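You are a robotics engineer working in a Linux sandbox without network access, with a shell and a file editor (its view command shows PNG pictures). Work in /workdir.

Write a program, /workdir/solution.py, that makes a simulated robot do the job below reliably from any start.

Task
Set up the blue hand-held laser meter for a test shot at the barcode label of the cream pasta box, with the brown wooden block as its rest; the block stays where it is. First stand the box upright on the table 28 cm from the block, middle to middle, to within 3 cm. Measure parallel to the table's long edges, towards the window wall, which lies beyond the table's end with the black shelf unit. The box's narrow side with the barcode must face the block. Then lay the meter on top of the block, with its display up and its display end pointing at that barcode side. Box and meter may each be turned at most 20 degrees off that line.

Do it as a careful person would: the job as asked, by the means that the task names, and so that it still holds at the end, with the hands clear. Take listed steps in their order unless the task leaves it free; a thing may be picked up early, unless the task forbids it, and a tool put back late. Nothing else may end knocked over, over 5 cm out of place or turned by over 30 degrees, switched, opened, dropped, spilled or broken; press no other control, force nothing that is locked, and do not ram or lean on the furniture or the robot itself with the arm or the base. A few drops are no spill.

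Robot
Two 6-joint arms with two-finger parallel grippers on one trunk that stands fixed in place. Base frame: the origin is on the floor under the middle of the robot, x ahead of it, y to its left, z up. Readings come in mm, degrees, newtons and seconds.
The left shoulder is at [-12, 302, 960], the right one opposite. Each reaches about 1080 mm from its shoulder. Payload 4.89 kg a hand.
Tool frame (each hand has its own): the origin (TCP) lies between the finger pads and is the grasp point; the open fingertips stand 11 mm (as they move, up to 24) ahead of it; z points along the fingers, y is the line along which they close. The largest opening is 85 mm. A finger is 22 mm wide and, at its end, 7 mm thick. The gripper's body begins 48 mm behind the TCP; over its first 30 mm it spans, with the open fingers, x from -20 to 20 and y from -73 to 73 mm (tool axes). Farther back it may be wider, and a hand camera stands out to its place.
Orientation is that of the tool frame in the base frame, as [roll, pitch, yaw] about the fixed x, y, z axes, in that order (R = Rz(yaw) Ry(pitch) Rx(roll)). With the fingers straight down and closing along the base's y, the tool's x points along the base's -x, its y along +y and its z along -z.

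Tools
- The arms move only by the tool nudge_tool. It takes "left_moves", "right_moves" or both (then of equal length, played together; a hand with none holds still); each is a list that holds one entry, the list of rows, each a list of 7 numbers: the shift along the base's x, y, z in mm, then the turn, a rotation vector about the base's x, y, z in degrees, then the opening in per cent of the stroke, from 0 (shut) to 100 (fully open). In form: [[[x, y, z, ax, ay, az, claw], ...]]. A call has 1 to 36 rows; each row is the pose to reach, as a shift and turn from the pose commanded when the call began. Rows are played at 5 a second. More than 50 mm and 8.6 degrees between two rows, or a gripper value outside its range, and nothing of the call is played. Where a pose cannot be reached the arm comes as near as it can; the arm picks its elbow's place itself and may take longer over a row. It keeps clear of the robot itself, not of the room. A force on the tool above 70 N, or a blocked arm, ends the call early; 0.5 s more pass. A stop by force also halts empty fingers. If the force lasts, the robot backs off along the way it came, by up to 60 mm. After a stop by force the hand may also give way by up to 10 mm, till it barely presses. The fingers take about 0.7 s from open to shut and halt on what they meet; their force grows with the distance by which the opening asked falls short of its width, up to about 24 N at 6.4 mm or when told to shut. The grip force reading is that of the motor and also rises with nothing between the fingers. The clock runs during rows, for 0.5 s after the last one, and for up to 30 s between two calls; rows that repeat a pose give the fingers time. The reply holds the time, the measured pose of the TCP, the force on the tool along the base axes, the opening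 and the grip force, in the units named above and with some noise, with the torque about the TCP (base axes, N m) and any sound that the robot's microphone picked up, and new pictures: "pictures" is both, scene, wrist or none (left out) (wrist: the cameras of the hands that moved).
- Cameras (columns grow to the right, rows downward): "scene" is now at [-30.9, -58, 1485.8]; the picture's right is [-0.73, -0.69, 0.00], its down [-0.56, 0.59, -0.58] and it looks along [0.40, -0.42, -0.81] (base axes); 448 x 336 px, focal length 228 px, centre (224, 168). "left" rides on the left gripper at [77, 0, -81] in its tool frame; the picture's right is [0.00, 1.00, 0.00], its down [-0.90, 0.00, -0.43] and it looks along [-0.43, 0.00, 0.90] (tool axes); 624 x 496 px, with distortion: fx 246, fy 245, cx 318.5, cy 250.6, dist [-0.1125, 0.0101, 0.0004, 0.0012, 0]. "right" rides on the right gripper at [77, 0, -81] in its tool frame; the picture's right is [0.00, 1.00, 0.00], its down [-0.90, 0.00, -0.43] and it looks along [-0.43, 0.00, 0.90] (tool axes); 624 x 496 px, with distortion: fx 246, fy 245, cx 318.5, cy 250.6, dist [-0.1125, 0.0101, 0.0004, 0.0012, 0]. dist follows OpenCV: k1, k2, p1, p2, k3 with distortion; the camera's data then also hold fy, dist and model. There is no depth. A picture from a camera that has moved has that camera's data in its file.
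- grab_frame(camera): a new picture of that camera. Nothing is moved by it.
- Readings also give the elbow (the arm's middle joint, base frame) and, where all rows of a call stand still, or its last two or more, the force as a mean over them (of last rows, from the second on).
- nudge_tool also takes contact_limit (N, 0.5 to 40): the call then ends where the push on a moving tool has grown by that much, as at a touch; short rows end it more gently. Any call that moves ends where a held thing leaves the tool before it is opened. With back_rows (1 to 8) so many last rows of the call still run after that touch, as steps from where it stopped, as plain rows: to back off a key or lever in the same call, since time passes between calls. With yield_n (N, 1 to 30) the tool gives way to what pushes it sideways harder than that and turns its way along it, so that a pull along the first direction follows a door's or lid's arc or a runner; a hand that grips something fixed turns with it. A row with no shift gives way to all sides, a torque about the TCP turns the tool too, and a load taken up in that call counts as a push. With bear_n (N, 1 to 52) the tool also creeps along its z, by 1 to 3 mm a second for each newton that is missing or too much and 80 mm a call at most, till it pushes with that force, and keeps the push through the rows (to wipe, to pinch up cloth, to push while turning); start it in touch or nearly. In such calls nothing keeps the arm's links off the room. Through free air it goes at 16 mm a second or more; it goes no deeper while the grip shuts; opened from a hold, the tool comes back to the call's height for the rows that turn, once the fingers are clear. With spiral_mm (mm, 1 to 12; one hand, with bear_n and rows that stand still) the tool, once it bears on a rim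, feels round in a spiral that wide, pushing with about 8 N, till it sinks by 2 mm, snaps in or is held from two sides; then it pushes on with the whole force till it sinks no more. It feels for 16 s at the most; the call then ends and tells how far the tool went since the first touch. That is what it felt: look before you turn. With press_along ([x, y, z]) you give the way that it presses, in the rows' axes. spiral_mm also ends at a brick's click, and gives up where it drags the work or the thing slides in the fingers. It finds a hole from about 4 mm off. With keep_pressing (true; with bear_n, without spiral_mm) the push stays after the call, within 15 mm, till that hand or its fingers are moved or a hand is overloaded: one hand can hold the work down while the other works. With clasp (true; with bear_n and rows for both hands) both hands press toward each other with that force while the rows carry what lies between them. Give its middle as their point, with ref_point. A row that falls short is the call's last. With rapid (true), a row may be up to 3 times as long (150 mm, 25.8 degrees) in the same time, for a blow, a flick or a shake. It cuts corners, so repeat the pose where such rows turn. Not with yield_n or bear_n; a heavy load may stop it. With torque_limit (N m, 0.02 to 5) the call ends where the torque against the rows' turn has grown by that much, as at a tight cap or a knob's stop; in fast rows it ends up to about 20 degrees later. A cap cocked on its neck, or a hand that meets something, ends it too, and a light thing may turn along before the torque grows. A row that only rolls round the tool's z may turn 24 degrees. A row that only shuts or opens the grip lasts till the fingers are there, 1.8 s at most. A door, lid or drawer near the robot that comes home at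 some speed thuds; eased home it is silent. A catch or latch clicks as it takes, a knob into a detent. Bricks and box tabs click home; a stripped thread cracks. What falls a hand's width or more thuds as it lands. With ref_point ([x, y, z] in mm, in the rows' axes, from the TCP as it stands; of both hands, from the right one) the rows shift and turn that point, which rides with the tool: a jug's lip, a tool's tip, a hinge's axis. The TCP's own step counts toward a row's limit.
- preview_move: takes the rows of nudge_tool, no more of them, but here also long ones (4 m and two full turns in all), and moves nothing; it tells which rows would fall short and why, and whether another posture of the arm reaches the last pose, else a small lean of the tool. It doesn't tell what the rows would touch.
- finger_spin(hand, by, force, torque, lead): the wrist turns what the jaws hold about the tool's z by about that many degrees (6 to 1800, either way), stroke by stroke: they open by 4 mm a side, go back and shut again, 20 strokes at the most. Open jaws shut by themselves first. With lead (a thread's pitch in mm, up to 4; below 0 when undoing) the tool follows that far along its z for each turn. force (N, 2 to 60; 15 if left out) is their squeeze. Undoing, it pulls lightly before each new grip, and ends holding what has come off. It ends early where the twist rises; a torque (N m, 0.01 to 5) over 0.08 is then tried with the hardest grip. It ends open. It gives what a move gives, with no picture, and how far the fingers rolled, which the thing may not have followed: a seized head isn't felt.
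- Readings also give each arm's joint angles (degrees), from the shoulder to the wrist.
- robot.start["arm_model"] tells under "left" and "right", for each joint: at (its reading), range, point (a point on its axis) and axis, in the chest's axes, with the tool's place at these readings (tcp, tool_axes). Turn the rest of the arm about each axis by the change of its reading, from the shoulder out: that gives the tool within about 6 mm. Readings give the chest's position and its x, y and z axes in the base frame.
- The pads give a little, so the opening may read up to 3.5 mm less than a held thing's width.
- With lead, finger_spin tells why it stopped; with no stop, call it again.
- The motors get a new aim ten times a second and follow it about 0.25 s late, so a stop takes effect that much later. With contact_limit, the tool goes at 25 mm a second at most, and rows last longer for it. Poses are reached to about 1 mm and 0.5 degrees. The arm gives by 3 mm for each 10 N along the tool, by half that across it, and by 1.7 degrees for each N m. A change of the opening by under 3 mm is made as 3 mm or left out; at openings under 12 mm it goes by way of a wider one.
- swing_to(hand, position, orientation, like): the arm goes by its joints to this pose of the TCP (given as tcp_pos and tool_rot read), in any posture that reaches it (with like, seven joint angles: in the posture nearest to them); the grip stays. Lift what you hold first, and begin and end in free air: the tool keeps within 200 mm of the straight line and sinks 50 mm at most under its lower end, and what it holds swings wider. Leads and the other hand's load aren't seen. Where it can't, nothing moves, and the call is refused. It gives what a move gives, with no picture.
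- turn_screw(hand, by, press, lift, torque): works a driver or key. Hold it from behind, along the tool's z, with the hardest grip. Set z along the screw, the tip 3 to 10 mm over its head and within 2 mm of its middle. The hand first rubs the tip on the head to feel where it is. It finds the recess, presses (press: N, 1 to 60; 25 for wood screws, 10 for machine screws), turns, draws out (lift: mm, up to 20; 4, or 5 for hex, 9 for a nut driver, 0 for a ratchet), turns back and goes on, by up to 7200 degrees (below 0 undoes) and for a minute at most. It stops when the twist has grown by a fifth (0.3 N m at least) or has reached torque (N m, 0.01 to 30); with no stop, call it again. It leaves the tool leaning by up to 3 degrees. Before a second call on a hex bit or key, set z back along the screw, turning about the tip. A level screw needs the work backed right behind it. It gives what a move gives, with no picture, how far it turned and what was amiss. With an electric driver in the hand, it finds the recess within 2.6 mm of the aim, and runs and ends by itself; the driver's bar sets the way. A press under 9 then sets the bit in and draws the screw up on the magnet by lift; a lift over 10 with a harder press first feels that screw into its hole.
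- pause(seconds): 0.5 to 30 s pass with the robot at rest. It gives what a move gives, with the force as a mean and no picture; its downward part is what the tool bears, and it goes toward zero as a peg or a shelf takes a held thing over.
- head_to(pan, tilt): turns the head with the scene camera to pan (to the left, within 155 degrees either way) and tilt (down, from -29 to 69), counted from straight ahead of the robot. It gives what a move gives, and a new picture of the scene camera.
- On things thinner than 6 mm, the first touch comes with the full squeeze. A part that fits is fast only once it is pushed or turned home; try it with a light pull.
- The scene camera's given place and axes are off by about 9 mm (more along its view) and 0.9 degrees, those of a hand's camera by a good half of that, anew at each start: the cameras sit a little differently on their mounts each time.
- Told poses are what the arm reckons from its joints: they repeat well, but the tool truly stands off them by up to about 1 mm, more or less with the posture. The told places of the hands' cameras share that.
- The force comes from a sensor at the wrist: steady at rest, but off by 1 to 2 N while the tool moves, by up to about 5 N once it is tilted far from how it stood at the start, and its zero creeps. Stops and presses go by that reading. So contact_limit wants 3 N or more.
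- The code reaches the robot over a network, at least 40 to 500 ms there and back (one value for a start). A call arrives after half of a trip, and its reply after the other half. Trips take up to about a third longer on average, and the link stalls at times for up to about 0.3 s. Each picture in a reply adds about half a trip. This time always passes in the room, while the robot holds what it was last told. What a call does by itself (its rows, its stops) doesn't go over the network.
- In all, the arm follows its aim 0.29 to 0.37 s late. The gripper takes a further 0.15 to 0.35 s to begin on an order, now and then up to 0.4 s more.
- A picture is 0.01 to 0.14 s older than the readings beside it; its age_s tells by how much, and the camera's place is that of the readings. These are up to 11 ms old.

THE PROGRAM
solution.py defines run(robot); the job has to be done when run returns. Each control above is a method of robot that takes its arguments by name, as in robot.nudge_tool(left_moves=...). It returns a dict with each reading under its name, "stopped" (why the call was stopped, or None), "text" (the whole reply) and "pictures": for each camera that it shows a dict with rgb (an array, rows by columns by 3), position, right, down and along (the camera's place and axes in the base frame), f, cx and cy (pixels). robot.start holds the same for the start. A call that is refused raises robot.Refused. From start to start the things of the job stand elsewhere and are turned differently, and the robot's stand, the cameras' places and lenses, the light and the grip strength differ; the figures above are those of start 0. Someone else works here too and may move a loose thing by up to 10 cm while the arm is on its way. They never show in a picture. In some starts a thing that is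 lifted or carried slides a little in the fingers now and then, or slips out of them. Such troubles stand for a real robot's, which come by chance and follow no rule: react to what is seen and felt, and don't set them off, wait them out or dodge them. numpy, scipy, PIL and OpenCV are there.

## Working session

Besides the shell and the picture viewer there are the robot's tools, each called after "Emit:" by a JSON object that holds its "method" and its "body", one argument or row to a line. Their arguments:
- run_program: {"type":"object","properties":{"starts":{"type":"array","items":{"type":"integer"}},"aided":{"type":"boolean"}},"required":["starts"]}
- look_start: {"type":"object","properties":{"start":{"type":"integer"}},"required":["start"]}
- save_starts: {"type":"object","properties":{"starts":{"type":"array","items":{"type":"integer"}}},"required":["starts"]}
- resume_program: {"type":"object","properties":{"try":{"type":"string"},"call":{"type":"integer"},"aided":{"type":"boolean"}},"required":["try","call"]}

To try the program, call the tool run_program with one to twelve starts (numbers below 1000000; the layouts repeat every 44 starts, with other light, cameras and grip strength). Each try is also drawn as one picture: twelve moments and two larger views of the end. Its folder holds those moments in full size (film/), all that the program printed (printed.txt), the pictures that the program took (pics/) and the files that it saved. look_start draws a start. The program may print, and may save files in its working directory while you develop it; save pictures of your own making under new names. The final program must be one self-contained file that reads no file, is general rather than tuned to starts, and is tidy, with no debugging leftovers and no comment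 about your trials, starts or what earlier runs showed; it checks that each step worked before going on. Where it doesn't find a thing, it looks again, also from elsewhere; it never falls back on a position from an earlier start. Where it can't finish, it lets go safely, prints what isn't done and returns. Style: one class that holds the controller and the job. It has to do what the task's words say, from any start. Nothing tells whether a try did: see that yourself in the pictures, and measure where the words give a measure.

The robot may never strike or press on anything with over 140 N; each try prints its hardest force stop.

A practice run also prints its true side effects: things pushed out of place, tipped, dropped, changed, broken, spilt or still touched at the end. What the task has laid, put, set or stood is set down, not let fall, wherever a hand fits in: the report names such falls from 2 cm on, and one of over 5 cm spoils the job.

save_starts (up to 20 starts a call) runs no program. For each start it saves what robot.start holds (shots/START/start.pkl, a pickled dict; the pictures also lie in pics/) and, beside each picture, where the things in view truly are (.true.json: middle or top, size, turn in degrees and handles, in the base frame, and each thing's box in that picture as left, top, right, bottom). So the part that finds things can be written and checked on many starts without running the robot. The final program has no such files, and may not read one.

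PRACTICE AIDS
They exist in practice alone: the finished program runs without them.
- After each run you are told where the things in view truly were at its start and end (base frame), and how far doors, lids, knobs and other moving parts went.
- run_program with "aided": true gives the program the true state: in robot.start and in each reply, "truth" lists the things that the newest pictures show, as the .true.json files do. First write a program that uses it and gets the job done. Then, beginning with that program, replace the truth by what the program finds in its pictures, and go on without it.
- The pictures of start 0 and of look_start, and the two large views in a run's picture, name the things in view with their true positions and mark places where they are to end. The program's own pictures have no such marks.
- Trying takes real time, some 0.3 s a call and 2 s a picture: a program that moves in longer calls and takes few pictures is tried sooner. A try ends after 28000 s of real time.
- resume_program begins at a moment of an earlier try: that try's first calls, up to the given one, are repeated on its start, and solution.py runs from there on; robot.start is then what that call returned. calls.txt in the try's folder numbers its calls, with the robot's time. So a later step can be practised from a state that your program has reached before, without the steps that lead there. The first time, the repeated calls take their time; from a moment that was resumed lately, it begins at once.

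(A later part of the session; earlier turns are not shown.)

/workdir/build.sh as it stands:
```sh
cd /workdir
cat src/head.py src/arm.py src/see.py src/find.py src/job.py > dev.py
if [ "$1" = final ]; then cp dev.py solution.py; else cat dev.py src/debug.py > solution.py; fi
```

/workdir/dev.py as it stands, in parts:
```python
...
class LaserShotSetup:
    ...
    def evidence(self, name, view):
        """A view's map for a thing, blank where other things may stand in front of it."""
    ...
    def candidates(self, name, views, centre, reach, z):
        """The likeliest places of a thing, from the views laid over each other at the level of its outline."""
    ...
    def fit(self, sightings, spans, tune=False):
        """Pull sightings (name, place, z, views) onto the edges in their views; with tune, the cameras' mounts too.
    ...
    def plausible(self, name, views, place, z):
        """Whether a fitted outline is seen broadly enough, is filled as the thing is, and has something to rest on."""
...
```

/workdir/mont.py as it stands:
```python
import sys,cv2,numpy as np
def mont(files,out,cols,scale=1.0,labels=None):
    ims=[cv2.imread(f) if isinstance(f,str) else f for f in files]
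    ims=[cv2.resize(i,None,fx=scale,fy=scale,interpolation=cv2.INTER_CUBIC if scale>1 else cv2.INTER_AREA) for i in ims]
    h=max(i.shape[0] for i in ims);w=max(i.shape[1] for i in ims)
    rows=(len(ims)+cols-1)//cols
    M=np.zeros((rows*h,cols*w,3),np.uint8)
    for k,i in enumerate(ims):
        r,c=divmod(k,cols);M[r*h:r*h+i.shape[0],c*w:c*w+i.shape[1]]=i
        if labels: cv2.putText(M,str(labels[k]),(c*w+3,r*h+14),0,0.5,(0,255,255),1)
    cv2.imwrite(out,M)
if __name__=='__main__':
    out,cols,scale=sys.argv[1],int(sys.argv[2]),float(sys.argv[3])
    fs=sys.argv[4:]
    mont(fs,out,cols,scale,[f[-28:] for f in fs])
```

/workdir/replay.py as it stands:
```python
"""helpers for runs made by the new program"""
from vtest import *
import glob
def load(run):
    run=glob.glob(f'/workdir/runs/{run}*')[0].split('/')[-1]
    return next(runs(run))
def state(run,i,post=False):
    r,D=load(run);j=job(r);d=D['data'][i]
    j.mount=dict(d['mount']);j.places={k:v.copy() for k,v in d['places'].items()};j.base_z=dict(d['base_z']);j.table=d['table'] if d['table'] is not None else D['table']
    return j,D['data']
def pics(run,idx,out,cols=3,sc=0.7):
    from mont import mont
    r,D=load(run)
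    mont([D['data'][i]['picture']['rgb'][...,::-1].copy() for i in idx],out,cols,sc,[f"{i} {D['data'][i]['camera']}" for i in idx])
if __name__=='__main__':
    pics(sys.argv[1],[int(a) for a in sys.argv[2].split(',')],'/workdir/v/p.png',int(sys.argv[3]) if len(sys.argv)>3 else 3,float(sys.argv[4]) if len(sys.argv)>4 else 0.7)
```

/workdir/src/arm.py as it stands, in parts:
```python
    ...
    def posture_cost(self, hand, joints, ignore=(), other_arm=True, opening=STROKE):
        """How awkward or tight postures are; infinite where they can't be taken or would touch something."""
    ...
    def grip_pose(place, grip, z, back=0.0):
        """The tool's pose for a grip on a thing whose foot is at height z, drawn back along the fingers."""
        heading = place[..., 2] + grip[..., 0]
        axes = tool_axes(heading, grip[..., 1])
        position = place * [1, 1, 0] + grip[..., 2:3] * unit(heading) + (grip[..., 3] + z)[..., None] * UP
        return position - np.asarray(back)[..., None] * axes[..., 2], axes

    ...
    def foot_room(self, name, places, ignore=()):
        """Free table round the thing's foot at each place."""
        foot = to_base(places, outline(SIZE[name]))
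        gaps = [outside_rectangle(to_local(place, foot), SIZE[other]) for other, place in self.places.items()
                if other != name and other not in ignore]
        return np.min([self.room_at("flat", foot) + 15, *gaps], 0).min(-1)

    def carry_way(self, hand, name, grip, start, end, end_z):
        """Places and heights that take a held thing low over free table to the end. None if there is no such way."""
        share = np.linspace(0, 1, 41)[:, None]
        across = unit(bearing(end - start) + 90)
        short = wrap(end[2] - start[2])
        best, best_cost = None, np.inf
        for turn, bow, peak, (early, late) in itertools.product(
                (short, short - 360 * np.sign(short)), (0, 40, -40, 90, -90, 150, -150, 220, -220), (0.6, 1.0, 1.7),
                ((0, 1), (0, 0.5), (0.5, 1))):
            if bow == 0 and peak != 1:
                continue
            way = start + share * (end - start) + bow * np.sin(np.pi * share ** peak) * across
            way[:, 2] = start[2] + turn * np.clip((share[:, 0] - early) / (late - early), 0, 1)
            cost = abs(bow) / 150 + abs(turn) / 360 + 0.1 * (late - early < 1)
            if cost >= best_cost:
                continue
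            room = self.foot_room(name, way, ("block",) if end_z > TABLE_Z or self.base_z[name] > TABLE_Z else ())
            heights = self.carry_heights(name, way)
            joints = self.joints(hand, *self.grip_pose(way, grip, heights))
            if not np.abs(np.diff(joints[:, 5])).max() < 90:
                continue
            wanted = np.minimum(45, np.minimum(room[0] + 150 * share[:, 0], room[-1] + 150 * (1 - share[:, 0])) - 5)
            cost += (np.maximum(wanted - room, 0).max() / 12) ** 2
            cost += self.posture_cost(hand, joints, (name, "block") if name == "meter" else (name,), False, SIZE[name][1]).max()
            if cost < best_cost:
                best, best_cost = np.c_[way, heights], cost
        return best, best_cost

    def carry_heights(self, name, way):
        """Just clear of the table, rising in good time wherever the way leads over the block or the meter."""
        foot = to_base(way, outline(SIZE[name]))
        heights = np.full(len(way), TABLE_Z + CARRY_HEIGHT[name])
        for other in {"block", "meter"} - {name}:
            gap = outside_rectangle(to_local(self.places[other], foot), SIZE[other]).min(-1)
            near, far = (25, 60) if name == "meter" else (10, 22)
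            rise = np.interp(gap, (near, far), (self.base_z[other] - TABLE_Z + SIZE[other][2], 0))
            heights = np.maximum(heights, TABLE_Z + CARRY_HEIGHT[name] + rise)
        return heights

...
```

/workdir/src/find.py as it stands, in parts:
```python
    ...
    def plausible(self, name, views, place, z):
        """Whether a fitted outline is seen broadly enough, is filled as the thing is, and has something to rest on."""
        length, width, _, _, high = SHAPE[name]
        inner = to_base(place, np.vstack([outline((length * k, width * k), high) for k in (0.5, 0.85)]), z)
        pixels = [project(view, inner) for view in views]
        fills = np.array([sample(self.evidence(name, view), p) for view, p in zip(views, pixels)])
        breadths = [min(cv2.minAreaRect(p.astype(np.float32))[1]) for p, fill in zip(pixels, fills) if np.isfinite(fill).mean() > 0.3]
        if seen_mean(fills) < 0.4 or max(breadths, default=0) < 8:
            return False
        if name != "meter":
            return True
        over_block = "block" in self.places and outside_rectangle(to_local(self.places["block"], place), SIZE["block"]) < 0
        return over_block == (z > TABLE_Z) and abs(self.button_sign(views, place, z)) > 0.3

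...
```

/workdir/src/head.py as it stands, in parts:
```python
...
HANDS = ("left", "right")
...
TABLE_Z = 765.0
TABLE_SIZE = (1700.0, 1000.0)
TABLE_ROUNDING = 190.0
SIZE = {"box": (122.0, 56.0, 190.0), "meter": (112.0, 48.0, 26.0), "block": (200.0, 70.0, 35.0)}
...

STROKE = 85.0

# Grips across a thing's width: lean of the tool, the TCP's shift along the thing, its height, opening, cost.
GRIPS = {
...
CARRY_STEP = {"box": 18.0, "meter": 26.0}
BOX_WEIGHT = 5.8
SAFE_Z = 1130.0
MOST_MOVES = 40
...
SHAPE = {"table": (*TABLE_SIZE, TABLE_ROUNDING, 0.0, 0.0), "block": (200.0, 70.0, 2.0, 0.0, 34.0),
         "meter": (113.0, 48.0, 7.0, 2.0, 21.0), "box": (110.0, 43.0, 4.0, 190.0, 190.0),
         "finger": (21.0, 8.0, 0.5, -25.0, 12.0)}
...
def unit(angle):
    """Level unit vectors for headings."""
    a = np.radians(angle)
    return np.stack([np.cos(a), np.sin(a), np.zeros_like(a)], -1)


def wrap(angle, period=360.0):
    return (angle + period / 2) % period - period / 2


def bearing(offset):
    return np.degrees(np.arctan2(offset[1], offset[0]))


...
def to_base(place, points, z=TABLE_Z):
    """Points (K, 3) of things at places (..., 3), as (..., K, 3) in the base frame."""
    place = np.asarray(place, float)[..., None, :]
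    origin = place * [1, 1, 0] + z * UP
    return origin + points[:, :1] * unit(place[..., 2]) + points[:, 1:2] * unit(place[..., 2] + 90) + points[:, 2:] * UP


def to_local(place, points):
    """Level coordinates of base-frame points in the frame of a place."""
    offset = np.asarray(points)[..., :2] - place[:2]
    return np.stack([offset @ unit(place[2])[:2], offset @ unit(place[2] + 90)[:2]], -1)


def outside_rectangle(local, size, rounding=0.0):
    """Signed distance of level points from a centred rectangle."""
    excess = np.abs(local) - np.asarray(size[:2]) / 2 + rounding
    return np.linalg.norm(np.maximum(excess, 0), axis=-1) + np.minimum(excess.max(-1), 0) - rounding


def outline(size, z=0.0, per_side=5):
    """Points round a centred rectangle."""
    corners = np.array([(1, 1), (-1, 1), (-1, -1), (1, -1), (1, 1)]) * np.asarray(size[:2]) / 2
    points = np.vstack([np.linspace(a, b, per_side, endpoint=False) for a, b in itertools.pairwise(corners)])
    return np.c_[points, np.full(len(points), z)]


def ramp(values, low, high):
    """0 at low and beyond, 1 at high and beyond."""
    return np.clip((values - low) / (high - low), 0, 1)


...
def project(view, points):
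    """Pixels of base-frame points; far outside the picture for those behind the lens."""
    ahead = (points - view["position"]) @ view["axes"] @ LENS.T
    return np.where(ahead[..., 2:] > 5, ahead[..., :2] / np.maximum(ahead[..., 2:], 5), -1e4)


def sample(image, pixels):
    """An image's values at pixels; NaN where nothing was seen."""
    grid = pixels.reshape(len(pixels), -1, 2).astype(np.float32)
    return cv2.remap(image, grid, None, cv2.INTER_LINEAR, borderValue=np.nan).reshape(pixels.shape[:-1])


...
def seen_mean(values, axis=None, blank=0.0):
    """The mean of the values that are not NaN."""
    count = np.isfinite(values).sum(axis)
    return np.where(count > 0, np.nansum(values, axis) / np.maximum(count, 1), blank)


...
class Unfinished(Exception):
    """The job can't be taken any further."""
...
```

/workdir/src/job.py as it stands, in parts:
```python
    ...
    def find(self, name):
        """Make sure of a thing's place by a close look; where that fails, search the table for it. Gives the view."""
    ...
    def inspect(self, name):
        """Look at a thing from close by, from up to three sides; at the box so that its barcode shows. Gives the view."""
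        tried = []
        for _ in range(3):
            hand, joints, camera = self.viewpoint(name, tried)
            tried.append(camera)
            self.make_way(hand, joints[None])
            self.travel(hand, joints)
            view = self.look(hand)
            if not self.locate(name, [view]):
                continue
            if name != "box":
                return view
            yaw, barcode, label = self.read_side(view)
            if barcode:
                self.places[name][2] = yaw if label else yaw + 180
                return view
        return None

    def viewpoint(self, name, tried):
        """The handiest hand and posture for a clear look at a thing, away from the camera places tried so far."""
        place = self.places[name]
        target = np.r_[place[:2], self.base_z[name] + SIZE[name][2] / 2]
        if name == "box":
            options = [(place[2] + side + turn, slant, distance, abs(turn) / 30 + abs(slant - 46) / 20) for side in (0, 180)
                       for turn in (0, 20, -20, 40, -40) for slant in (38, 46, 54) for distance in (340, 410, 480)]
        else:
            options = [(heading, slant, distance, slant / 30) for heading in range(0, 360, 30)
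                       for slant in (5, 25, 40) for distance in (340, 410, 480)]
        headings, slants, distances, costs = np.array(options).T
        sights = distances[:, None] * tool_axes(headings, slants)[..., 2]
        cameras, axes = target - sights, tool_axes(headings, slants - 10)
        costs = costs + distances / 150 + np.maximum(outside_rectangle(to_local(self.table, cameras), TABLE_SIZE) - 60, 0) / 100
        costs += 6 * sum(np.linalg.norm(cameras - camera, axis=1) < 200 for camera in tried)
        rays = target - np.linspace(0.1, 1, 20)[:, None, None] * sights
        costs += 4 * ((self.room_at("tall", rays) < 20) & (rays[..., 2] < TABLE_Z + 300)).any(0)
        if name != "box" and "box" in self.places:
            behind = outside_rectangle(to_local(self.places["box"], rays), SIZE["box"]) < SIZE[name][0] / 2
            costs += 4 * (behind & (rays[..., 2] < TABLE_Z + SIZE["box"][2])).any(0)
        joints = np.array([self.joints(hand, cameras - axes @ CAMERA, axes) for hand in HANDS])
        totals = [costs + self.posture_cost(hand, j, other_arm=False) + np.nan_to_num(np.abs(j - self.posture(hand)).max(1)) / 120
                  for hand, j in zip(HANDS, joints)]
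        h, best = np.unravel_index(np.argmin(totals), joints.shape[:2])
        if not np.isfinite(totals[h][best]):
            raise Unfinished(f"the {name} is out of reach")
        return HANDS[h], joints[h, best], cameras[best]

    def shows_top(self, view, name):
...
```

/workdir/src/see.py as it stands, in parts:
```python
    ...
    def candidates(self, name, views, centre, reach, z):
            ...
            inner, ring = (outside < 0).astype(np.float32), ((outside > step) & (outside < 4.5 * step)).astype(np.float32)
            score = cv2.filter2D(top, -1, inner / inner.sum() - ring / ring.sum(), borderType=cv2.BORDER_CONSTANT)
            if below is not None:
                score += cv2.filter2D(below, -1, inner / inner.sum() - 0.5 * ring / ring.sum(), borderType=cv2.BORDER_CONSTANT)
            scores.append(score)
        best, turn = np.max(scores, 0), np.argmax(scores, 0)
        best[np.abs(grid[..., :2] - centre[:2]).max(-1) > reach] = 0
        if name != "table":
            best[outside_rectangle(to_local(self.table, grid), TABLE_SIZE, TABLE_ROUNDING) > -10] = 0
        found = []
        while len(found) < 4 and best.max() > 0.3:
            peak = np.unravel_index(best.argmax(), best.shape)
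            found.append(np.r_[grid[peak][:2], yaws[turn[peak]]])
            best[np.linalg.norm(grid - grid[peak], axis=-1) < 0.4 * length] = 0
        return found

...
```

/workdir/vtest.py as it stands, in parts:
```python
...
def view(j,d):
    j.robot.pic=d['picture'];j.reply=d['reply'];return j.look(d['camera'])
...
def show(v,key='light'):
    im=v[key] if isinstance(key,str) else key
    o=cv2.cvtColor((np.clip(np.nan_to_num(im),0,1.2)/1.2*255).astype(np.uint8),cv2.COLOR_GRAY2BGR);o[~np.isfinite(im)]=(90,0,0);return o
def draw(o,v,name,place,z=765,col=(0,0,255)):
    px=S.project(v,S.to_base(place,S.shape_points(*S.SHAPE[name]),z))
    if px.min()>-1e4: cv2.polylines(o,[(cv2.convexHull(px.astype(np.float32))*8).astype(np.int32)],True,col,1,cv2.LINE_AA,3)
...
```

```bash
cd /workdir && cat > lg.sh <<'E'
# compact log: sh lg.sh RUN [from_time]
grep -v -E " (travel|stays|approach|take|between_fingers) .*-> True|play [a-z]* -> True .* o8[45]" runs/$1*/log.txt | awk -v t=${2:-0} '$1+0>=t || $1+0==0' | sed -e 's/stopped in row \([0-9]*\) ([a-z]* hand): the force on the tool changed by as much as was asked; the commanded/TOUCH\1/' -e 's/ \[[0-9.]*s\]$//' | cut -c1-200
E
sh lg.sh 014_start33; sh lg.sh 014_start0 50 | grep -v -E "locate|viewp"
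```

```text
  14.4 true_cameras -> None ({'left': [-0.6, -3.8, 12.4, 0.3, 0.1, 0.3], 'right': [-1.0, 0.1, 12.7, 0.4, -0.1, 0.1]}, {}, None)
  14.4 find_table -> True [1056.4, -2.7, 135.6]
  24.4 contrast_towards -> 0.57 
  24.4 contrast_towards -> 2.3 
  24.4 locate box -> True #5 [752.2, -206.3, 65.7] 765.0
  24.4 locate meter -> True #5 [538.4, -61.4, 198.6] 765.0
  24.4 locate block -> True #5 [768.1, 222.9, 135.6] 765.0
  24.4 true_cameras -> None ({'left': [0.3, -4.9, 12.1, -0.2, -0.3, 0.5], 'right': [-1.2, -1.5, 12.9, -0.6, 0.2, 0.1]}, {'box': [757.8, -205.9, 65.6], 'meter': [541.0, -62.7, 198.4], 'block': [773.0, 
  24.4 viewpoint box -> ['right', [-17.0, 77.2, 93.8, 5.3, 35.7, -80.9], [656.9, -428.6, 1096.2]] 
  31.5 locate box -> True #6 [761.0, -201.9, 64.9] 765.0
  31.5 read_side -> [244.89, True, True] (0.0, 0.2, 0.12)
  31.5 viewpoint meter -> ['right', [26.9, 68.2, 79.5, -4.2, -2.7, -33.0], [526.1, -88.4, 1116.7]] 
  35.0 locate meter -> True #7 [541.9, -61.6, 198.7] 765.0
  35.0 viewpoint block -> ['left', [-0.3, 58.1, 64.9, 0.0, -5.0, -90.3], [773.0, 191.8, 1121.2]] 
  38.7 locate block -> True #8 [773.3, 221.5, 135.1] 765.0
  38.7 plan box -> {'hand': 'right', 'grip': [180.0, 0.0, 0.0, 161.0, 85.0, 0.0], 'end': [806.1, -149.3, 180.0], 'end_z': 765.0, 'cost': 6.0, 'choice': [1, 1]} 
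  42.2 locate box -> True #9 [759.8, -204.4, 245.3] 765.0
  44.3 locate box -> True #10 [760.0, -204.2, 245.3] 765.0
  50.8 set_claw right -> None  [759.8, -204.3, 926.4] F[1.1, -0.6, 2.5] o55.1
  52.3 play right -> True  [759.6, -204.5, 943.4] F[0.3, -0.4, -5.9] o55.1
  55.1 play right -> False TOUCH11 [777.8, -183.1, 945.3] F[0.7, 0.2, 0.7] o56.4
  57.2 set_claw right -> None  [777.4, -183.3, 944.8] F[0.1, -0.7, -0.3] o85.3
  59.2 locate box -> True #12 [775.3, -183.4, -139.7] 765.0
  59.2 plan box -> {'hand': 'right', 'grip': [180.0, 0.0, 0.0, 161.0, 85.0, 0.0], 'end': [813.3, -140.0, 180.0], 'end_z': 765.0, 'cost': 5.84, 'choice': [1, 1]} 
  61.7 locate box -> True #13 [775.3, -183.5, -139.6] 765.0
  63.8 locate box -> True #14 [775.3, -183.5, -139.8] 765.0
  70.3 set_claw right -> None  [775.1, -184.0, 925.9] F[0.6, -1.0, -0.4] o54.7
  71.8 play right -> True  [775.4, -183.6, 943.6] F[-0.1, -0.4, -6.0] o54.7
  75.6 play right -> True  [813.5, -139.9, 943.5] F[-0.4, -0.6, -5.8] o54.7
  77.7 play right -> False TOUCH7  [813.5, -139.5, 926.3] F[-0.2, -0.3, -4.9] o54.7
  80.1 set_claw right -> None  [813.5, -139.5, 926.3] F[0.0, -0.2, -0.1] o85.3
  82.4 locate box -> True #16 [813.4, -137.8, -179.9] 765.0
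  82.4 plan box -> {'hand': 'left', 'grip': [180.0, 45.0, -37.0, 164.0, 85.0, 2.0], 'end': [971.2, 23.3, 135.0], 'end_z': 765.0, 'cost': 2.11, 'choice': [0, 15]} 
  91.7 locate box -> True #17 [815.5, -139.3, -180.7] 765.0
  93.7 read_side -> [-180.72, True, True] (0.01, 0.24, 0.18)
 100.9 set_claw left -> None  [779.1, -139.1, 929.1] F[0.1, 0.7, -2.2] o54.7
 102.4 play left -> True  [779.0, -139.4, 946.2] F[-0.1, 1.0, -8.0] o54.7
 106.4 play left -> True  [831.4, -75.5, 948.3] F[0.0, -0.3, -8.2] o54.7
 109.2 play left -> False TOUCH5 p [862.2, -40.6, 948.0] F[1.5, 1.0, -3.1] o56.1
 111.6 set_claw left -> None  [861.8, -41.0, 946.6] F[0.3, 0.2, -2.6] o85.3
 113.7 locate box -> False #20 [895.5, -56.2, -204.3] 765.0
 113.7 viewpoint box -> ['left', [-20.6, 59.3, 76.0, 35.9, -2.2, 3.0], [672.6, 44.5, 1096.2]] 
 115.9 locate box -> True #21 [895.8, -54.3, -205.2] 765.0
 115.9 read_side -> [-205.22, True, True] (0.01, 0.26, 0.13)
 115.9 plan box -> {'hand': 'left', 'grip': [180.0, 45.0, -37.0, 164.0, 85.0, 2.0], 'end': [971.2, 23.3, 135.0], 'end_z': 765.0, 'cost': 2.05, 'choice': [0, 15]} 
 118.1 locate box -> True #22 [897.6, -54.6, -204.4] 765.0
 120.2 read_side -> [-204.42, True, True] (0.01, 0.27, 0.17)
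 127.6 set_claw left -> None  [864.0, -39.4, 928.6] F[-1.2, 1.3, -2.6] o55.1
 129.0 play left -> True  [864.6, -39.4, 946.8] F[0.6, 0.3, -8.4] o55.1
 132.1 play left -> True  [903.6, 6.2, 947.2] F[1.1, -0.5, -8.7] o55.1
 135.2 play left -> True  [945.3, 49.2, 946.5] F[1.8, 0.0, -8.7] o55.1
 137.0 play left -> False TOUCH6 p [945.0, 48.6, 935.1] F[1.9, -0.7, -5.9] o54.7
 139.4 set_claw left -> None  [945.3, 48.6, 935.4] F[1.5, -0.2, -2.9] o85.3
 141.7 locate box -> False #25 [971.5, 22.5, -224.9] 765.0
 141.7 viewpoint box -> ['left', [-5.4, 52.5, 63.4, 29.3, -21.9, 33.7], [798.2, 195.0, 1096.2]] 
 143.9 locate box -> True #26 [965.7, 28.0, -225.0] 765.0
 143.9 read_side -> [-224.98, True, True] (0.0, 0.27, 0.16)
 143.9 viewpoint box -> ['left', [-5.0, 53.5, 65.0, 29.1, -22.2, 34.2], [792.7, 200.9, 1096.2]] 
 145.4 locate box -> True #27 [965.4, 28.3, -224.9] 765.0
 145.4 read_side -> [-224.85, True, True] (0.01, 0.27, 0.15)
 145.4 viewpoint meter -> ['left', [-35.8, 55.9, 60.8, -4.6, 2.0, 24.1], [527.1, -36.0, 1116.7]] 
 149.1 locate meter -> True #28 [540.3, -62.6, 198.4] 765.0
 149.1 viewpoint block -> ['left', [-7.0, 45.6, 42.8, -4.6, 2.0, 22.9], [747.7, 236.3, 1121.2]] 
 152.8 locate block -> True #29 [774.8, 221.6, 135.0] 765.0
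 152.8 plan meter -> {'hand': 'left', 'grip': [0.0, 0.0, 0.0, 27.0, 85.0, 0.0], 'end': [774.8, 221.6, -45.6], 'end_z': 800.0, 'cost': 0.7, 'choice': [0, 0]} 
 158.5 locate meter -> True #30 [540.5, -64.1, 198.5] 765.0
 160.8 locate meter -> True #31 [609.3, -85.7, 196.0] 765.0
 160.8 stays meter left -> False 
 160.8 approach meter -> False 
 162.9 set_claw left -> None  [540.3, -63.7, 828.2] F[0.1, 0.2, 0.2] o85.3
 164.8 locate meter -> True #32 [609.7, -85.4, 195.9] 765.0
 164.8 plan meter -> {'hand': 'left', 'grip': [0.0, 0.0, 0.0, 27.0, 85.0, 0.0], 'end': [774.8, 221.6, -45.6], 'end_z': 800.0, 'cost': 0.74, 'choice': [0, 0]} 
 167.1 locate meter -> True #33 [611.3, -85.2, 195.7] 765.0
 169.3 locate meter -> True #34 [610.8, -85.5, 195.6] 765.0
 174.6 set_claw left -> None  [610.7, -85.6, 792.3] F[-0.3, 0.0, 0.6] o47.9
 175.4 play left -> True  [610.9, -85.4, 815.4] F[-0.2, 0.1, -1.1] o47.9
 181.9 play left -> True  [774.4, 221.4, 851.7] F[-0.3, 0.4, -0.9] o47.9
 183.0 play left -> False TOUCH3 p [774.8, 221.2, 850.6] F[0.1, 0.3, -1.1] o47.9
 185.3 set_claw left -> None  [774.8, 221.2, 850.6] F[-0.1, 0.1, 0.4] o85.3
 186.5 locate meter -> True #36 [773.8, 222.4, -45.2] 800.0
 186.5 viewpoint box -> ['left', [-5.0, 53.6, 65.2, 29.1, -22.1, 34.0], [792.0, 200.8, 1096.2]] 
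 189.7 locate box -> True #37 [965.6, 27.8, -224.8] 765.0
 189.7 read_side -> [-224.79, True, True] (0.01, 0.27, 0.15)
 189.7 viewpoint meter -> ['left', [-6.9, 45.0, 37.2, -4.6, 2.0, 23.0], [748.2, 237.2, 1151.7]] 
 192.8 locate meter -> True #38 [772.4, 223.3, -45.2] 800.0
 192.8 viewpoint block -> ['left', [-7.0, 45.3, 42.3, -4.6, 2.0, 22.9], [749.1, 236.4, 1121.2]] 
 194.4 locate block -> False #39 [774.8, 221.6, 135.0] 765.0
 194.4 viewpoint block -> ['right', [35.1, 51.7, 69.9, 29.9, -2.6, 4.4], [585.5, 112.3, 1043.0]] 
 203.9 locate block -> False #40 [774.8, 221.6, 135.0] 765.0
 203.9 viewpoint block -> ['left', [5.8, 79.9, 110.5, 25.1, -17.0, 32.0], [585.5, 330.9, 1043.0]] 
 212.0 locate block -> False #41 [774.8, 221.6, 135.0] 765.0
 215.3 locate block -> False #42 [774.8, 221.6, 135.0] 765.0
 219.3 locate block -> True #43 [1451.6, -620.8, 133.4] 765.0
Not done: standing the box and laying the meter, because the block is out of reach.
  59.3 set_claw right -> None  [306.1, -889.0, 926.2] F[-0.4, -1.0, 0.6] o55.1
  60.9 play right -> True  [306.2, -888.6, 943.2] F[-0.5, -0.2, -5.4] o55.1
  65.7 play right -> True  [391.9, -851.3, 944.3] F[-0.9, -0.3, -5.2] o55.1
  70.0 play right -> True  [453.3, -789.3, 943.4] F[-0.6, -0.2, -4.9] o55.1
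  74.4 play right -> True  [504.7, -718.8, 944.4] F[-0.4, -0.3, -5.2] o55.1
  76.7 play right -> False TOUCH5  [522.7, -692.3, 946.6] F[0.1, 0.9, 0.1] o56.4
  79.3 set_claw right -> None  [522.1, -692.9, 944.6] F[-0.2, 0.1, 0.8] o85.1
  81.5 plan box -> {'hand': 'right', 'grip': [180.0, 0.0, 0.0, 161.0, 85.0, 0.0], 'end': [601.6, -571.8, 90.0], 'end_z': 765.0, 'cost': 0.17, 'choice': [1, 1]} 
  93.4 set_claw right -> None  [522.9, -690.8, 925.7] F[-0.7, -0.1, 0.4] o55.1
  95.0 play right -> True  [523.3, -691.3, 943.8] F[-0.3, 0.1, -5.6] o55.1
  96.7 play right -> False TOUCH3  [531.0, -678.7, 944.5] F[0.5, 0.6, 1.3] o56.8
  99.4 set_claw right -> None  [530.8, -678.8, 944.1] F[-0.4, 0.1, 0.5] o85.1
 101.5 plan box -> {'hand': 'right', 'grip': [180.0, 0.0, 0.0, 161.0, 85.0, 0.0], 'end': [601.6, -571.8, 90.0], 'end_z': 765.0, 'cost': 0.16, 'choice': [1, 1]} 
 113.5 set_claw right -> None  [531.3, -676.7, 925.6] F[-1.0, 0.2, 0.5] o55.1
 115.1 play right -> True  [531.3, -676.8, 943.7] F[-0.6, 0.0, -5.5] o55.1
 118.4 play right -> True  [565.9, -624.3, 944.4] F[-0.5, -0.2, -5.1] o55.1
 121.7 play right -> True  [601.8, -571.6, 943.8] F[-0.5, 0.1, -5.4] o55.1
 123.9 play right -> False TOUCH7  [602.3, -571.8, 925.9] F[-0.3, -0.1, -4.5] o55.1
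 126.5 set_claw right -> None  [602.3, -571.8, 925.9] F[-0.4, -0.2, 0.4] o84.8
 132.0 read_side -> [-269.84, True, True] (0.01, 0.21, 0.13)
 139.7 plan meter -> {'hand': 'right', 'grip': [0.0, -12.0, 0.0, 28.0, 85.0, 0.6], 'end': [601.7, -291.7, -90.1], 'end_z': 800.0, 'cost': 1.29, 'choice': [1, 4]} 
 152.8 set_claw right -> None  [396.7, -575.5, 793.5] F[-0.3, 0.1, 0.3] o47.9
 153.7 play right -> True  [396.7, -575.1, 815.8] F[-0.3, 0.2, -1.2] o47.9
 156.8 play right -> False stopped in row 12 (right hand): the held thing left the tool; the commanded pose is now the measured [549.6, -364.6, 852.2] F[-0.3, 0.0, -0.1] o18.5
 159.8 set_claw right -> None  [549.5, -364.1, 852.5] F[-0.5, -0.1, -0.2] o85.1
 161.1 plan meter -> {'hand': 'right', 'grip': [0.0, 0.0, 0.0, 27.0, 85.0, 0.0], 'end': [601.7, -291.7, -90.1], 'end_z': 800.0, 'cost': 1.97, 'choice': [1, 0]} 
 172.5 set_claw right -> None  [516.1, -418.3, 792.0] F[-0.6, -0.2, 0.7] o47.9
 174.3 play right -> True  [516.0, -418.2, 846.7] F[-0.3, -0.1, -0.7] o47.9
 176.7 play right -> True  [601.9, -291.9, 850.9] F[-0.6, 0.0, -0.7] o47.9
 179.0 play right -> False TOUCH8  [601.7, -291.5, 826.7] F[-0.1, 0.4, 1.2] o47.9
 181.6 set_claw right -> None  [601.6, -291.5, 826.7] F[-0.5, 0.1, 0.4] o85.1
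 186.9 read_side -> [-270.15, True, True] (0.01, 0.25, 0.14)
 213.2 travel left -> False 
 218.6 travel left -> False 
 223.5 travel left -> False 
Done: the box stands in line with the block, and the meter lies on the block, aimed at the barcode.
```

```bash
cd /workdir && cat > t12.py <<'E'
from replay import *
from mont import mont
ims=[]
run,name=sys.argv[1:3]
for i in map(int,sys.argv[3].split(',')):
    j,data=state(run,i)
    v=view(j,data[i]);last=j.places[name]
    ev=j.evidence(name,v)
    o=show(v,ev);rgb=show(v)
    for z in ([765.,800.] if name=='meter' else [765.]):
      for g in [last]+j.candidates(name,[v],last,170,z):
        p,sh,seen=j.fit([(name,g,z,[v])],(16,8,4,3))[0]
        L,W,_,_,high=S.SHAPE[name]
        inner=S.to_base(p,np.vstack([S.outline((L*k,W*k),high) for k in (.5,.85)]),z)
        f=S.sample(ev,S.project(v,inner))
        print(i,z,g.round(0),p.round(1),round(sh,2),round(seen,2),j.plausible(name,[v],p,z),round(float(S.seen_mean(f)),2),np.isfinite(f).mean())
        draw(o,v,name,p,z)
    c=S.project(v,S.to_base(last,np.zeros((1,3)),790.))[0].astype(int);c=np.clip(c,130,[730,520])
    ims+=[cv2.resize(im[c[1]-130:c[1]+130,c[0]-130:c[0]+130],None,fx=1.5,fy=1.5) for im in (rgb,o)]
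mont(ims,'v/p.png',4,1,[str(k) for k in range(len(ims))])
E
python3 t12.py 014_start33 block 39,40,41; sh lg.sh 014_start0 186; sh lg.sh 014_start11 100 | grep -v viewp
```

```text
39 765.0 [775. 222. 135.] [774.8 221.6 134.9] 1.0 1.0 False 1.0 0.3
39 765.0 [775. 222. 130.] [774.8 221.6 134.9] 1.0 1.0 False 1.0 0.3
39 765.0 [720. 282. 130.] [718.9 277.6 134.9] 0.51 0.88 False 0.27 0.55
39 765.0 [835. 167. 140.] [834.5 161.8 135.1] 0.6 0.73 False 0.25 0.6
39 765.0 [940.  52. 140.] [939.8  51.6 140. ] 0.0 0.44 False 0.0 0.175
40 765.0 [775. 222. 135.] [776.2 224.3 135.1] 1.0 0.77 False 1.0 0.3
40 765.0 [770. 217. 130.] [776.2 224.3 135.1] 1.0 0.77 False 1.0 0.3
40 765.0 [755. 297.  50.] [759.5 297.9  44.2] 0.16 0.85 True 0.42 0.775
40 765.0 [860. 207.  40.] [867.6 225.   45.3] 0.35 0.83 False 0.21 0.725
40 765.0 [800. 142.  50.] [774.7 132.1  44.8] 0.2 0.79 False 0.26 0.775
41 765.0 [775. 222. 135.] [775.3 220.3 134.9] 0.97 0.75 False 1.0 0.275
41 765.0 [775. 222. 140.] [775.3 220.3 134.9] 0.96 0.75 False 1.0 0.275
41 765.0 [945.  52. 140.] [945.1  52.1 139.2] 0.0 0.27 False 0.0 0.05
41 765.0 [720. 282. 130.] [738.4 257.4 134.7] 0.5 0.73 True 0.68 0.525
41 765.0 [830. 162. 130.] [848.2 148.3 135.7] 0.46 0.52 False 0.18 0.275
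 186.9 locate box -> True #32 [601.3, -572.2, -270.2] 765.0
 186.9 read_side -> [-270.15, True, True] (0.01, 0.25, 0.14)
 186.9 viewpoint meter -> ['right', [-6.0, 79.9, 89.9, -2.9, 4.0, 53.9], [585.8, -267.1, 1151.7]] 
 190.5 locate meter -> True #33 [600.1, -291.0, 269.7] 800.0
 190.5 viewpoint block -> ['right', [-5.9, 78.9, 93.2, -2.9, 4.0, 54.0], [586.9, -266.1, 1121.2]] 
 192.3 locate block -> False #34 [601.7, -291.7, 90.0] 765.0
 192.3 viewpoint block -> ['right', [17.0, 94.5, 125.1, 21.5, -21.5, 42.9], [412.4, -182.4, 1043.0]] 
 195.7 locate block -> False #35 [601.7, -291.7, 90.0] 765.0
 195.7 viewpoint block -> ['right', [-0.9, 106.3, 106.4, 15.0, 0.2, -0.9], [398.8, -291.7, 1217.5]] 
 198.6 locate block -> False #36 [601.7, -291.7, 90.0] 765.0
 202.0 locate block -> True #37 [600.3, -293.4, 90.0] 765.0
 202.0 viewpoint block -> ['right', [-0.7, 73.9, 86.5, -5.0, -0.1, -0.7], [570.6, -293.4, 1121.2]] 
 205.9 locate block -> False #38 [600.3, -293.4, 90.0] 765.0
 205.9 viewpoint block -> ['right', [16.9, 94.8, 125.4, 21.5, -21.4, 42.7], [411.0, -184.2, 1043.0]] 
 209.5 locate block -> False #39 [600.3, -293.4, 90.0] 765.0
 209.5 viewpoint block -> ['right', [21.7, 67.7, 84.3, -12.0, -27.7, 114.6], [600.3, -74.9, 1043.0]] 
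 213.2 locate block -> False #40 [600.3, -293.4, 90.0] 765.0
 213.2 travel left -> False 
 218.6 locate block -> False #41 [600.3, -293.4, 90.0] 765.0
 218.6 travel left -> False 
 223.5 locate block -> False #42 [600.3, -293.4, 90.0] 765.0
 223.5 travel left -> False 
 228.2 locate block -> True #43 [602.5, -293.3, 90.0] 765.0
 228.2 viewpoint block -> ['right', [-0.7, 73.6, 86.1, -5.0, -0.1, -0.7], [572.9, -293.3, 1121.2]] 
 232.0 locate block -> True #44 [602.5, -292.2, 90.1] 765.0
Done: the box stands in line with the block, and the meter lies on the block, aimed at the barcode.
 102.4 set_claw left -> None  [605.9, 9.0, 929.0] F[0.2, -0.2, 0.3] o55.4
 104.2 play left -> True  [605.5, 9.6, 946.9] F[-0.3, 0.2, -5.9] o55.4
 108.7 play left -> True  [686.3, 33.4, 946.8] F[-0.2, -0.3, -5.9] o55.4
 113.2 play left -> True  [767.6, 58.3, 947.4] F[-0.5, 0.2, -6.1] o55.4
 117.7 play left -> True  [847.5, 82.9, 946.4] F[0.0, 0.1, -5.6] o55.4
 122.0 play left -> True  [928.3, 107.2, 946.8] F[0.1, 0.1, -5.8] o55.4
 124.5 play left -> False TOUCH7 p [928.3, 107.3, 929.0] F[-0.2, 0.2, -4.7] o55.4
 127.4 set_claw left -> None  [928.4, 107.2, 929.1] F[0.1, 0.1, -0.1] o84.6
 130.0 locate box -> True #16 [930.1, 106.2, -224.4] 765.0
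 133.5 locate box -> True #17 [930.3, 105.2, -225.1] 765.0
 133.5 read_side -> [-225.11, True, True] (0.01, 0.19, 0.15)
 138.6 locate meter -> True #18 [306.4, 257.9, 204.4] 765.0
 143.4 locate block -> True #19 [730.9, 305.8, 134.9] 765.0
 143.4 plan meter -> {'hand': 'left', 'grip': [180.0, -24.0, 0.0, 29.0, 85.0, 1.6], 'end': [730.9, 305.8, -45.2], 'end_z': 800.0, 'cost': 3.45, 'choice': [0, 9]} 
 148.3 locate meter -> True #20 [306.9, 257.1, 204.5] 765.0
 151.3 locate meter -> True #21 [306.7, 257.6, 204.3] 765.0
 158.1 set_claw left -> None  [306.7, 257.5, 794.1] F[0.1, 0.3, 0.2] o48.0
 159.3 play left -> True  [306.7, 257.5, 818.3] F[0.0, 0.1, -0.5] o40.2
 162.4 set_claw left -> None  [306.5, 257.4, 818.3] F[-0.4, -0.1, -0.4] o85.0
 164.8 locate meter -> True #23 [308.5, 257.9, -155.1] 765.0
 164.8 plan meter -> {'hand': 'left', 'grip': [180.0, -24.0, 0.0, 29.0, 85.0, 1.6], 'end': [730.9, 305.8, -45.2], 'end_z': 800.0, 'cost': 3.41, 'choice': [0, 9]} 
 167.8 locate meter -> True #24 [308.8, 257.4, -154.9] 765.0
 170.8 locate meter -> True #25 [308.7, 258.0, -155.1] 765.0
 177.8 set_claw left -> None  [309.0, 257.8, 793.6] F[0.1, 0.1, -0.1] o48.0
 179.0 play left -> True  [308.6, 257.9, 817.8] F[0.0, 0.6, -1.2] o48.0
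 182.1 play left -> False stopped in row 12 (left hand): the held thing left the tool; the commanded pose is now the measured  [483.8, 277.4, 818.4] F[-0.2, 0.4, 0.2] o34.3
 185.1 set_claw left -> None  [484.1, 277.5, 818.5] F[0.2, 0.1, -0.3] o85.0
 187.5 locate meter -> True #27 [474.9, 267.6, -132.4] 765.0
 187.5 plan meter -> {'hand': 'left', 'grip': [0.0, 0.0, 0.0, 27.0, 85.0, 0.0], 'end': [730.9, 305.8, -45.2], 'end_z': 800.0, 'cost': 0.73, 'choice': [0, 0]} 
 197.0 locate meter -> True #28 [476.5, 267.8, -132.6] 765.0
 200.1 locate meter -> True #29 [476.0, 267.3, -132.7] 765.0
 207.2 set_claw left -> None  [476.5, 267.5, 792.4] F[0.0, 0.2, 0.3] o48.0
 208.5 play left -> True  [476.0, 267.4, 815.5] F[0.0, 0.2, -1.6] o48.0
 214.1 play left -> True  [731.4, 305.8, 851.4] F[-0.3, 0.4, -1.4] o48.0
 216.4 play left -> False TOUCH7 p [731.3, 306.0, 831.3] F[0.1, 0.3, -1.0] o48.0
 219.2 set_claw left -> None  [731.3, 306.1, 831.6] F[0.0, 0.7, -0.1] o85.0
 221.3 locate meter -> True #31 [732.1, 305.2, -45.5] 800.0
 225.2 locate box -> True #32 [929.8, 105.6, -224.8] 765.0
 225.2 read_side -> [-224.85, True, True] (0.01, 0.2, 0.13)
 229.1 locate meter -> True #33 [729.8, 305.7, -45.5] 800.0
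 231.5 locate block -> True #34 [731.0, 306.9, 134.9] 765.0
Done: the box stands in line with the block, and the meter lies on the block, aimed at the barcode.
```

View /workdir/v/p.png

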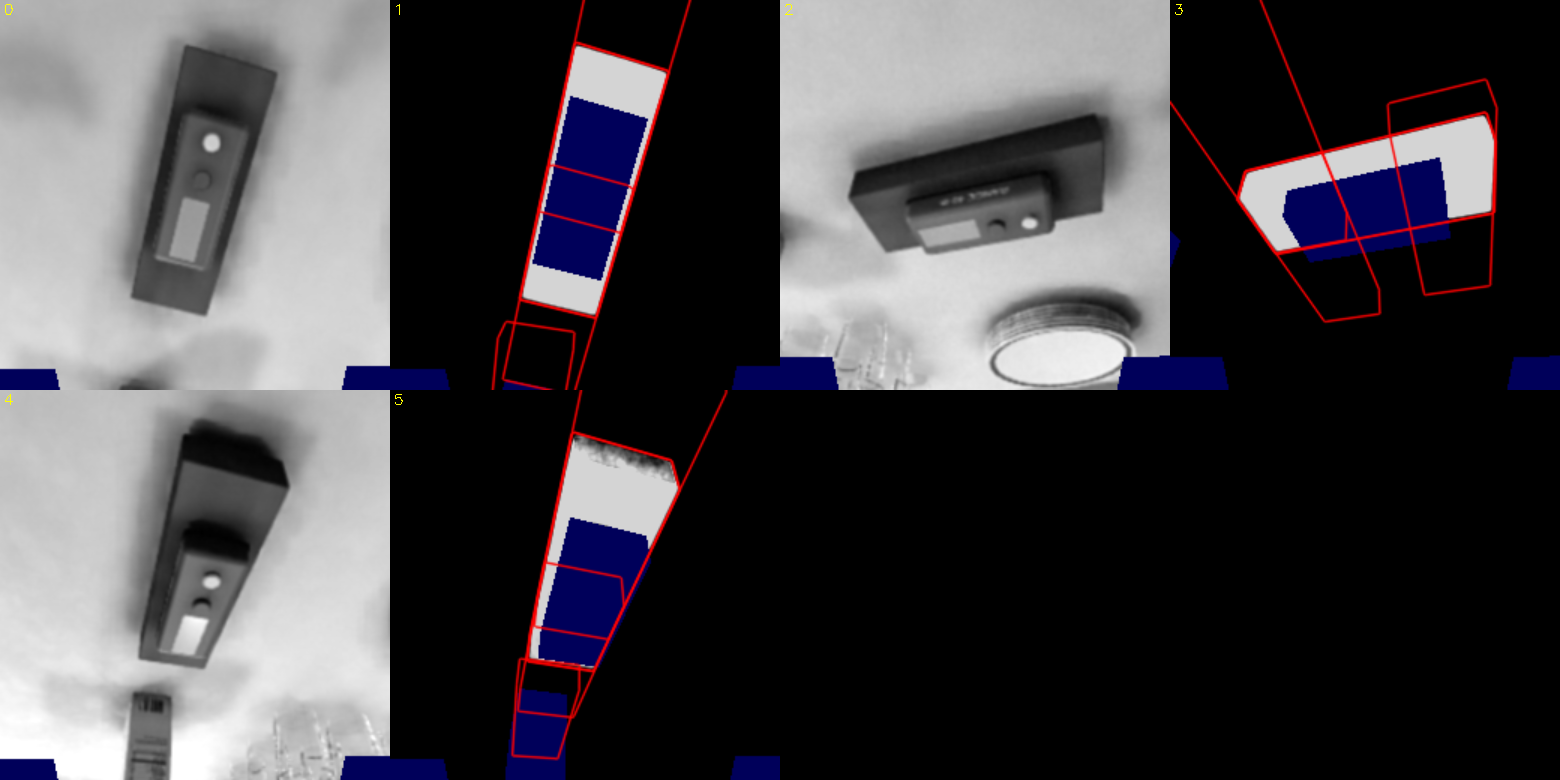

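```bash
cd /workdir && python3 - <<'E'
def sub(p,old,new):
    s=open(p).read();assert s.count(old)==1,(p,old,s.count(old));open(p,'w').write(s.replace(old,new))
sub('src/find.py','if np.isfinite(fill).mean() > 0.3]','if np.isfinite(fill).sum() > 3]')
sub('src/see.py','''            best[outside_rectangle(to_local(self.table, grid), TABLE_SIZE, TABLE_ROUNDING) > -10] = 0
''','''            best[outside_rectangle(to_local(self.table, grid), TABLE_SIZE, TABLE_ROUNDING) > -10] = 0
            best[np.min([np.linalg.norm(grid - arm["base"], axis=-1) for arm in self.arms.values()], 0) > ARM_REACH] = 0
''')
sub('src/head.py','STROKE = 85.0\n','STROKE = 85.0\nARM_REACH = 1150.0\n')
sub('src/head.py','BOX_WEIGHT = 5.8\n','RUN_IN = 180.0\nBOX_WEIGHT = 5.8\n')
sub('src/job.py','''            hand, joints, camera = self.viewpoint(name, tried)
''','''            hand, joints, camera = self.viewpoint(name, tried)
            if hand is None:
                break
''')
sub('src/job.py','''        if not np.isfinite(totals[h][best]):
            raise Unfinished(f"the {name} is out of reach")
        return HANDS[h], joints[h, best], cameras[best]
''','''        return HANDS[h] if np.isfinite(totals[h][best]) else None, joints[h, best], cameras[best]
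''')
s=open('src/arm.py').read()
a=s.index('    def carry_way(');b=s.index('    def carry_heights(')
s=s[:a]+'''    def carry_way(self, hand, name, grip, start, end, end_z):
        """Places and heights that take a held thing low over free table to the end, and their cost.

        The way onto the block leads lengthwise over its end if it can, so that a slip leaves the meter face up.
        """
        share = np.linspace(0, 1, 41)[:, None]
        short, climbs = wrap(end[2] - start[2]), end_z > self.base_z[name]
        best, best_cost = None, np.inf
        for run_in, turn, (bow, peak), (early, late) in itertools.product(
                (RUN_IN, 0) if climbs else (0,), (short, short - 360 * np.sign(short)), BOWS, ((0, 1), (0, 0.5), (0.5, 1))):
            cost = abs(bow) / 150 + abs(turn) / 360 + 0.1 * (late - early < 1) + 6 * (climbs and not run_in)
            if cost >= best_cost:
                continue
            offset = end - run_in * unit(end[2]) - start
            way = start + share * offset + bow * np.sin(np.pi * share ** peak) * unit(bearing(offset) + 90)
            way[:, 2] = start[2] + turn * ramp(share[:, 0], early, late)
            over_block = max(end_z, self.base_z[name]) > TABLE_Z and not run_in
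            room = self.foot_room(name, way, ("block",) * over_block)
            wanted = np.minimum(45, np.minimum(room[0] + 150 * share[:, 0], room[-1] + 150 * (1 - share[:, 0])) - 5)
            cost += (np.maximum(np.maximum(wanted, 0) - room, 0).max() / 12) ** 2
            if run_in:
                way = np.vstack([way, way[-1] + share[4::4] * run_in * unit(end[2])])
            heights = self.carry_heights(name, way)
            joints = self.joints(hand, *self.grip_pose(way, grip, heights))
            ignore = (name, "block") if name == "meter" else (name,)
            cost += self.posture_cost(hand, joints, ignore, False, SIZE[name][1]).max()
            if cost < best_cost and np.abs(np.diff(joints[:, 5])).max() < 90:
                best, best_cost = np.c_[way, heights], cost
        return best, best_cost

'''+s[b:]
open('src/arm.py','w').write(s)
sub('src/head.py','RUN_IN = 180.0\n','BOWS = [(0, 1.0), *itertools.product((40, -40, 90, -90, 150, -150, 220, -220), (0.6, 1.0, 1.7))]\nRUN_IN = 180.0\n')
E
sh build.sh; cat mock.py
```

```text
import pickle,sys,time,io,contextlib,numpy as np
from scipy.spatial.transform import Rotation as R
from lay import layout
import dev as S
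class Refused(Exception): pass
class Bot:
    Refused=Refused
    def __init__(s,i,rng,slip,move):
        s.start=pickle.load(open(f'/workdir/shots/{i}/start.pkl','rb'));s.r={k:v for k,v in s.start.items() if k!='pictures'}
        s.T=layout(i);s.table=s.T.pop('table');s.table[:2]+=(S.unit(s.table[2])*15+S.unit(s.table[2]+90)*10)[:2]
        s.z={k:765. for k in s.T};s.held=None;s.rng=rng;s.slip=slip;s.move=move;s.notes=[];s.t=0;s.grips=0
    def nudge_tool(s,pictures=None,contact_limit=None,**m):
        (k,(rows,)),=m.items();h=k[:-6];rows=np.array(rows);assert len(rows)<=36
        p0=np.array(s.r[h+'_tcp_pos']);a0=R.from_euler('xyz',s.r[h+'_tool_rot'],degrees=True);pp=np.zeros(3);pr=R.identity();stopped=None
        if not np.isfinite(rows).all(): raise Refused('nan')
        for row in rows:
            rr=R.from_rotvec(row[3:6],degrees=True);step=np.linalg.norm(row[:3]-pp)
            if step>50 or np.degrees((rr*pr.inv()).magnitude())>8.6: raise Refused('row')
            pp,pr=row[:3],rr;p=p0+pp;a=rr*a0;s.t+=.2;A=a.as_matrix()
            if not np.isfinite(s.job.joints(h,p,A)).all(): s.notes.append('unreach');continue
            s.r[h+'_tcp_pos']=p.tolist();s.r[h+'_tool_rot']=a.as_euler('xyz',degrees=True).tolist()
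            if s.move and not s.held and np.linalg.norm(p-np.r_[s.T[s.move][:2],765+S.SIZE[s.move][2]])<110: s.shove()
            if s.held and s.held[0]==h:
                _,n,rel,dy,dz=s.held;s.T[n]=np.r_[(p+A@rel)[:2],S.bearing(A[:,1])+dy];z=p[2]-dz
                floor=800. if n=='meter' and S.outside_rectangle(S.to_local(s.T['block'],s.T[n]),S.SIZE['block'])<0 else 765.
                s.z[n]=floor
                if contact_limit and z<=floor: stopped='touch';break
                if step>1 and z>floor+5 and s.rng.random()<s.slip*.2:
                    s.held=None;s.r[h+'_opening']=10.;stopped='left';s.notes.append(f'slip{n[0]}{s.gap(n):.0f}');break
        want=rows[-1,6]*.85
        if want>58:
            s.r[h+'_opening']=want
            if s.held and s.held[0]==h: s.held=None
        elif not s.held and not stopped:
            s.r[h+'_opening']=0.
            for n in('box','meter'):
                l=S.to_local(s.T[n],p)
                if abs(l[0])<55 and abs(l[1])<14 and p[2]<s.z[n]+S.SIZE[n][2]+8:
                    s.held=(h,n,A.T@(np.r_[s.T[n][:2],p[2]]-p),s.T[n][2]-S.bearing(A[:,1]),p[2]-s.z[n]);s.r[h+'_opening']=S.SIZE[n][1];s.grips+=1
        s.r[h+'_wrist_force']=[0,0,-5.8 if s.held and s.held[:2]==(h,'box') else 0];s.r['stopped']=stopped;s.t+=.8;s.r['time_s']=s.t
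        return dict(s.r)
    def gap(s,n,pl=None):
        f=S.to_base(s.T[n] if pl is None else pl,S.outline(S.SIZE[n],0,12))
        return min(S.outside_rectangle(S.to_local(s.T[o],f),S.SIZE[o]).min() for o in s.T if o!=n)
    def shove(s):
        n,s.move=s.move,None
        for _ in range(30):
            pl=s.T[n]+s.rng.uniform(50,100)*S.unit(s.rng.uniform(0,360))
            if s.gap(n,pl)>20 and S.outside_rectangle(S.to_local(s.table,S.to_base(pl,S.outline(S.SIZE[n]))),(1540,900)).max()<10: s.T[n]=pl;s.notes.append('moved'+n[0]);return
class Job(S.LaserShotSetup):
    def look(s,h):
        p,a=s.pose(h);return {'hand':h,'position':p+a@S.CAMERA,'z':a[:,2]}
    def true_cameras(s,*a): pass
    def find_table(s,v): s.table=s.robot.table.copy();return True
    def contrast_towards(s,v,h): return (2. if abs(S.wrap(h-s.table[2]))>90 else 1.) if v['z']@S.unit(h)>.6 else np.nan
    def map_room(s,v):
        g=S.level_grid(s.table,S.ROOM_REACH,S.ROOM_STEP);l=S.to_local(s.table,g)
        c=np.min([S.outside_rectangle(l-(-410,140),(400,230)),S.outside_rectangle(l-(-300,-290),(1150,400)),np.linalg.norm(l-(410,-290),axis=-1)-130],0).clip(0)
        s.room={'corner':g[0,0,:2],'tall':c,'flat':np.minimum(c,-S.outside_rectangle(l,S.TABLE_SIZE,190))}
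    def locate(s,n,views,anywhere=False):
        if not any(s.shows_top(v,n) for v in views): return False
        s.places[n]=s.robot.T[n]+s.robot.rng.normal(0,1,3)*[1,1,.3];s.base_z[n]=s.robot.z[n];return True
    def read_side(s,v): return s.robot.T['box'][2],S.near(s.places['box'],s.robot.T['box'],8,8),True
    def between_fingers(s,n,h): return True
    def travel(s,h,g):
        ok=super().travel(h,g)
        if not ok: s.robot.notes.append('noroute:'+sys._getframe(1).f_code.co_name)
        return ok
def one(i,seed=0,slip=0,move=None):
    b=Bot(i,np.random.default_rng(seed*100+i),slip,move);j=b.job=Job(b);t=time.time();o=io.StringIO()
    with contextlib.redirect_stdout(o): j.run()
    goal=np.r_[(b.T['block']+280*S.unit(b.table[2]-180))[:2],b.table[2]]
    return f"{i} {'ok' if o.getvalue().startswith('Done') else o.getvalue()[9:].strip()} t{b.t:.0f} g{b.grips} d{np.linalg.norm((b.T['box']-goal)[:2]):.0f} cpu{time.time()-t:.0f} {' '.join(dict.fromkeys(b.notes))}",j
def f(a): return one(*a)[0]
if __name__=='__main__':
    import multiprocessing as mp
    seed,slip,move=int(sys.argv[1]),float(sys.argv[2]),sys.argv[3];ids=list(map(int,sys.argv[4:])) or range(44)
    with mp.Pool(2) as p: out=p.map(f,[(i,seed,slip,None if move=='-' else move) for i in ids],1)
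    print('\n'.join(o for o in out if ' ok ' not in o or 'noroute' in o or 'unreach' in o or len(ids)<44));print('ok',sum(' ok ' in o for o in out),'max t',max(int(o.split(' t')[-1].split()[0]) for o in out if ' ok ' in o))
```

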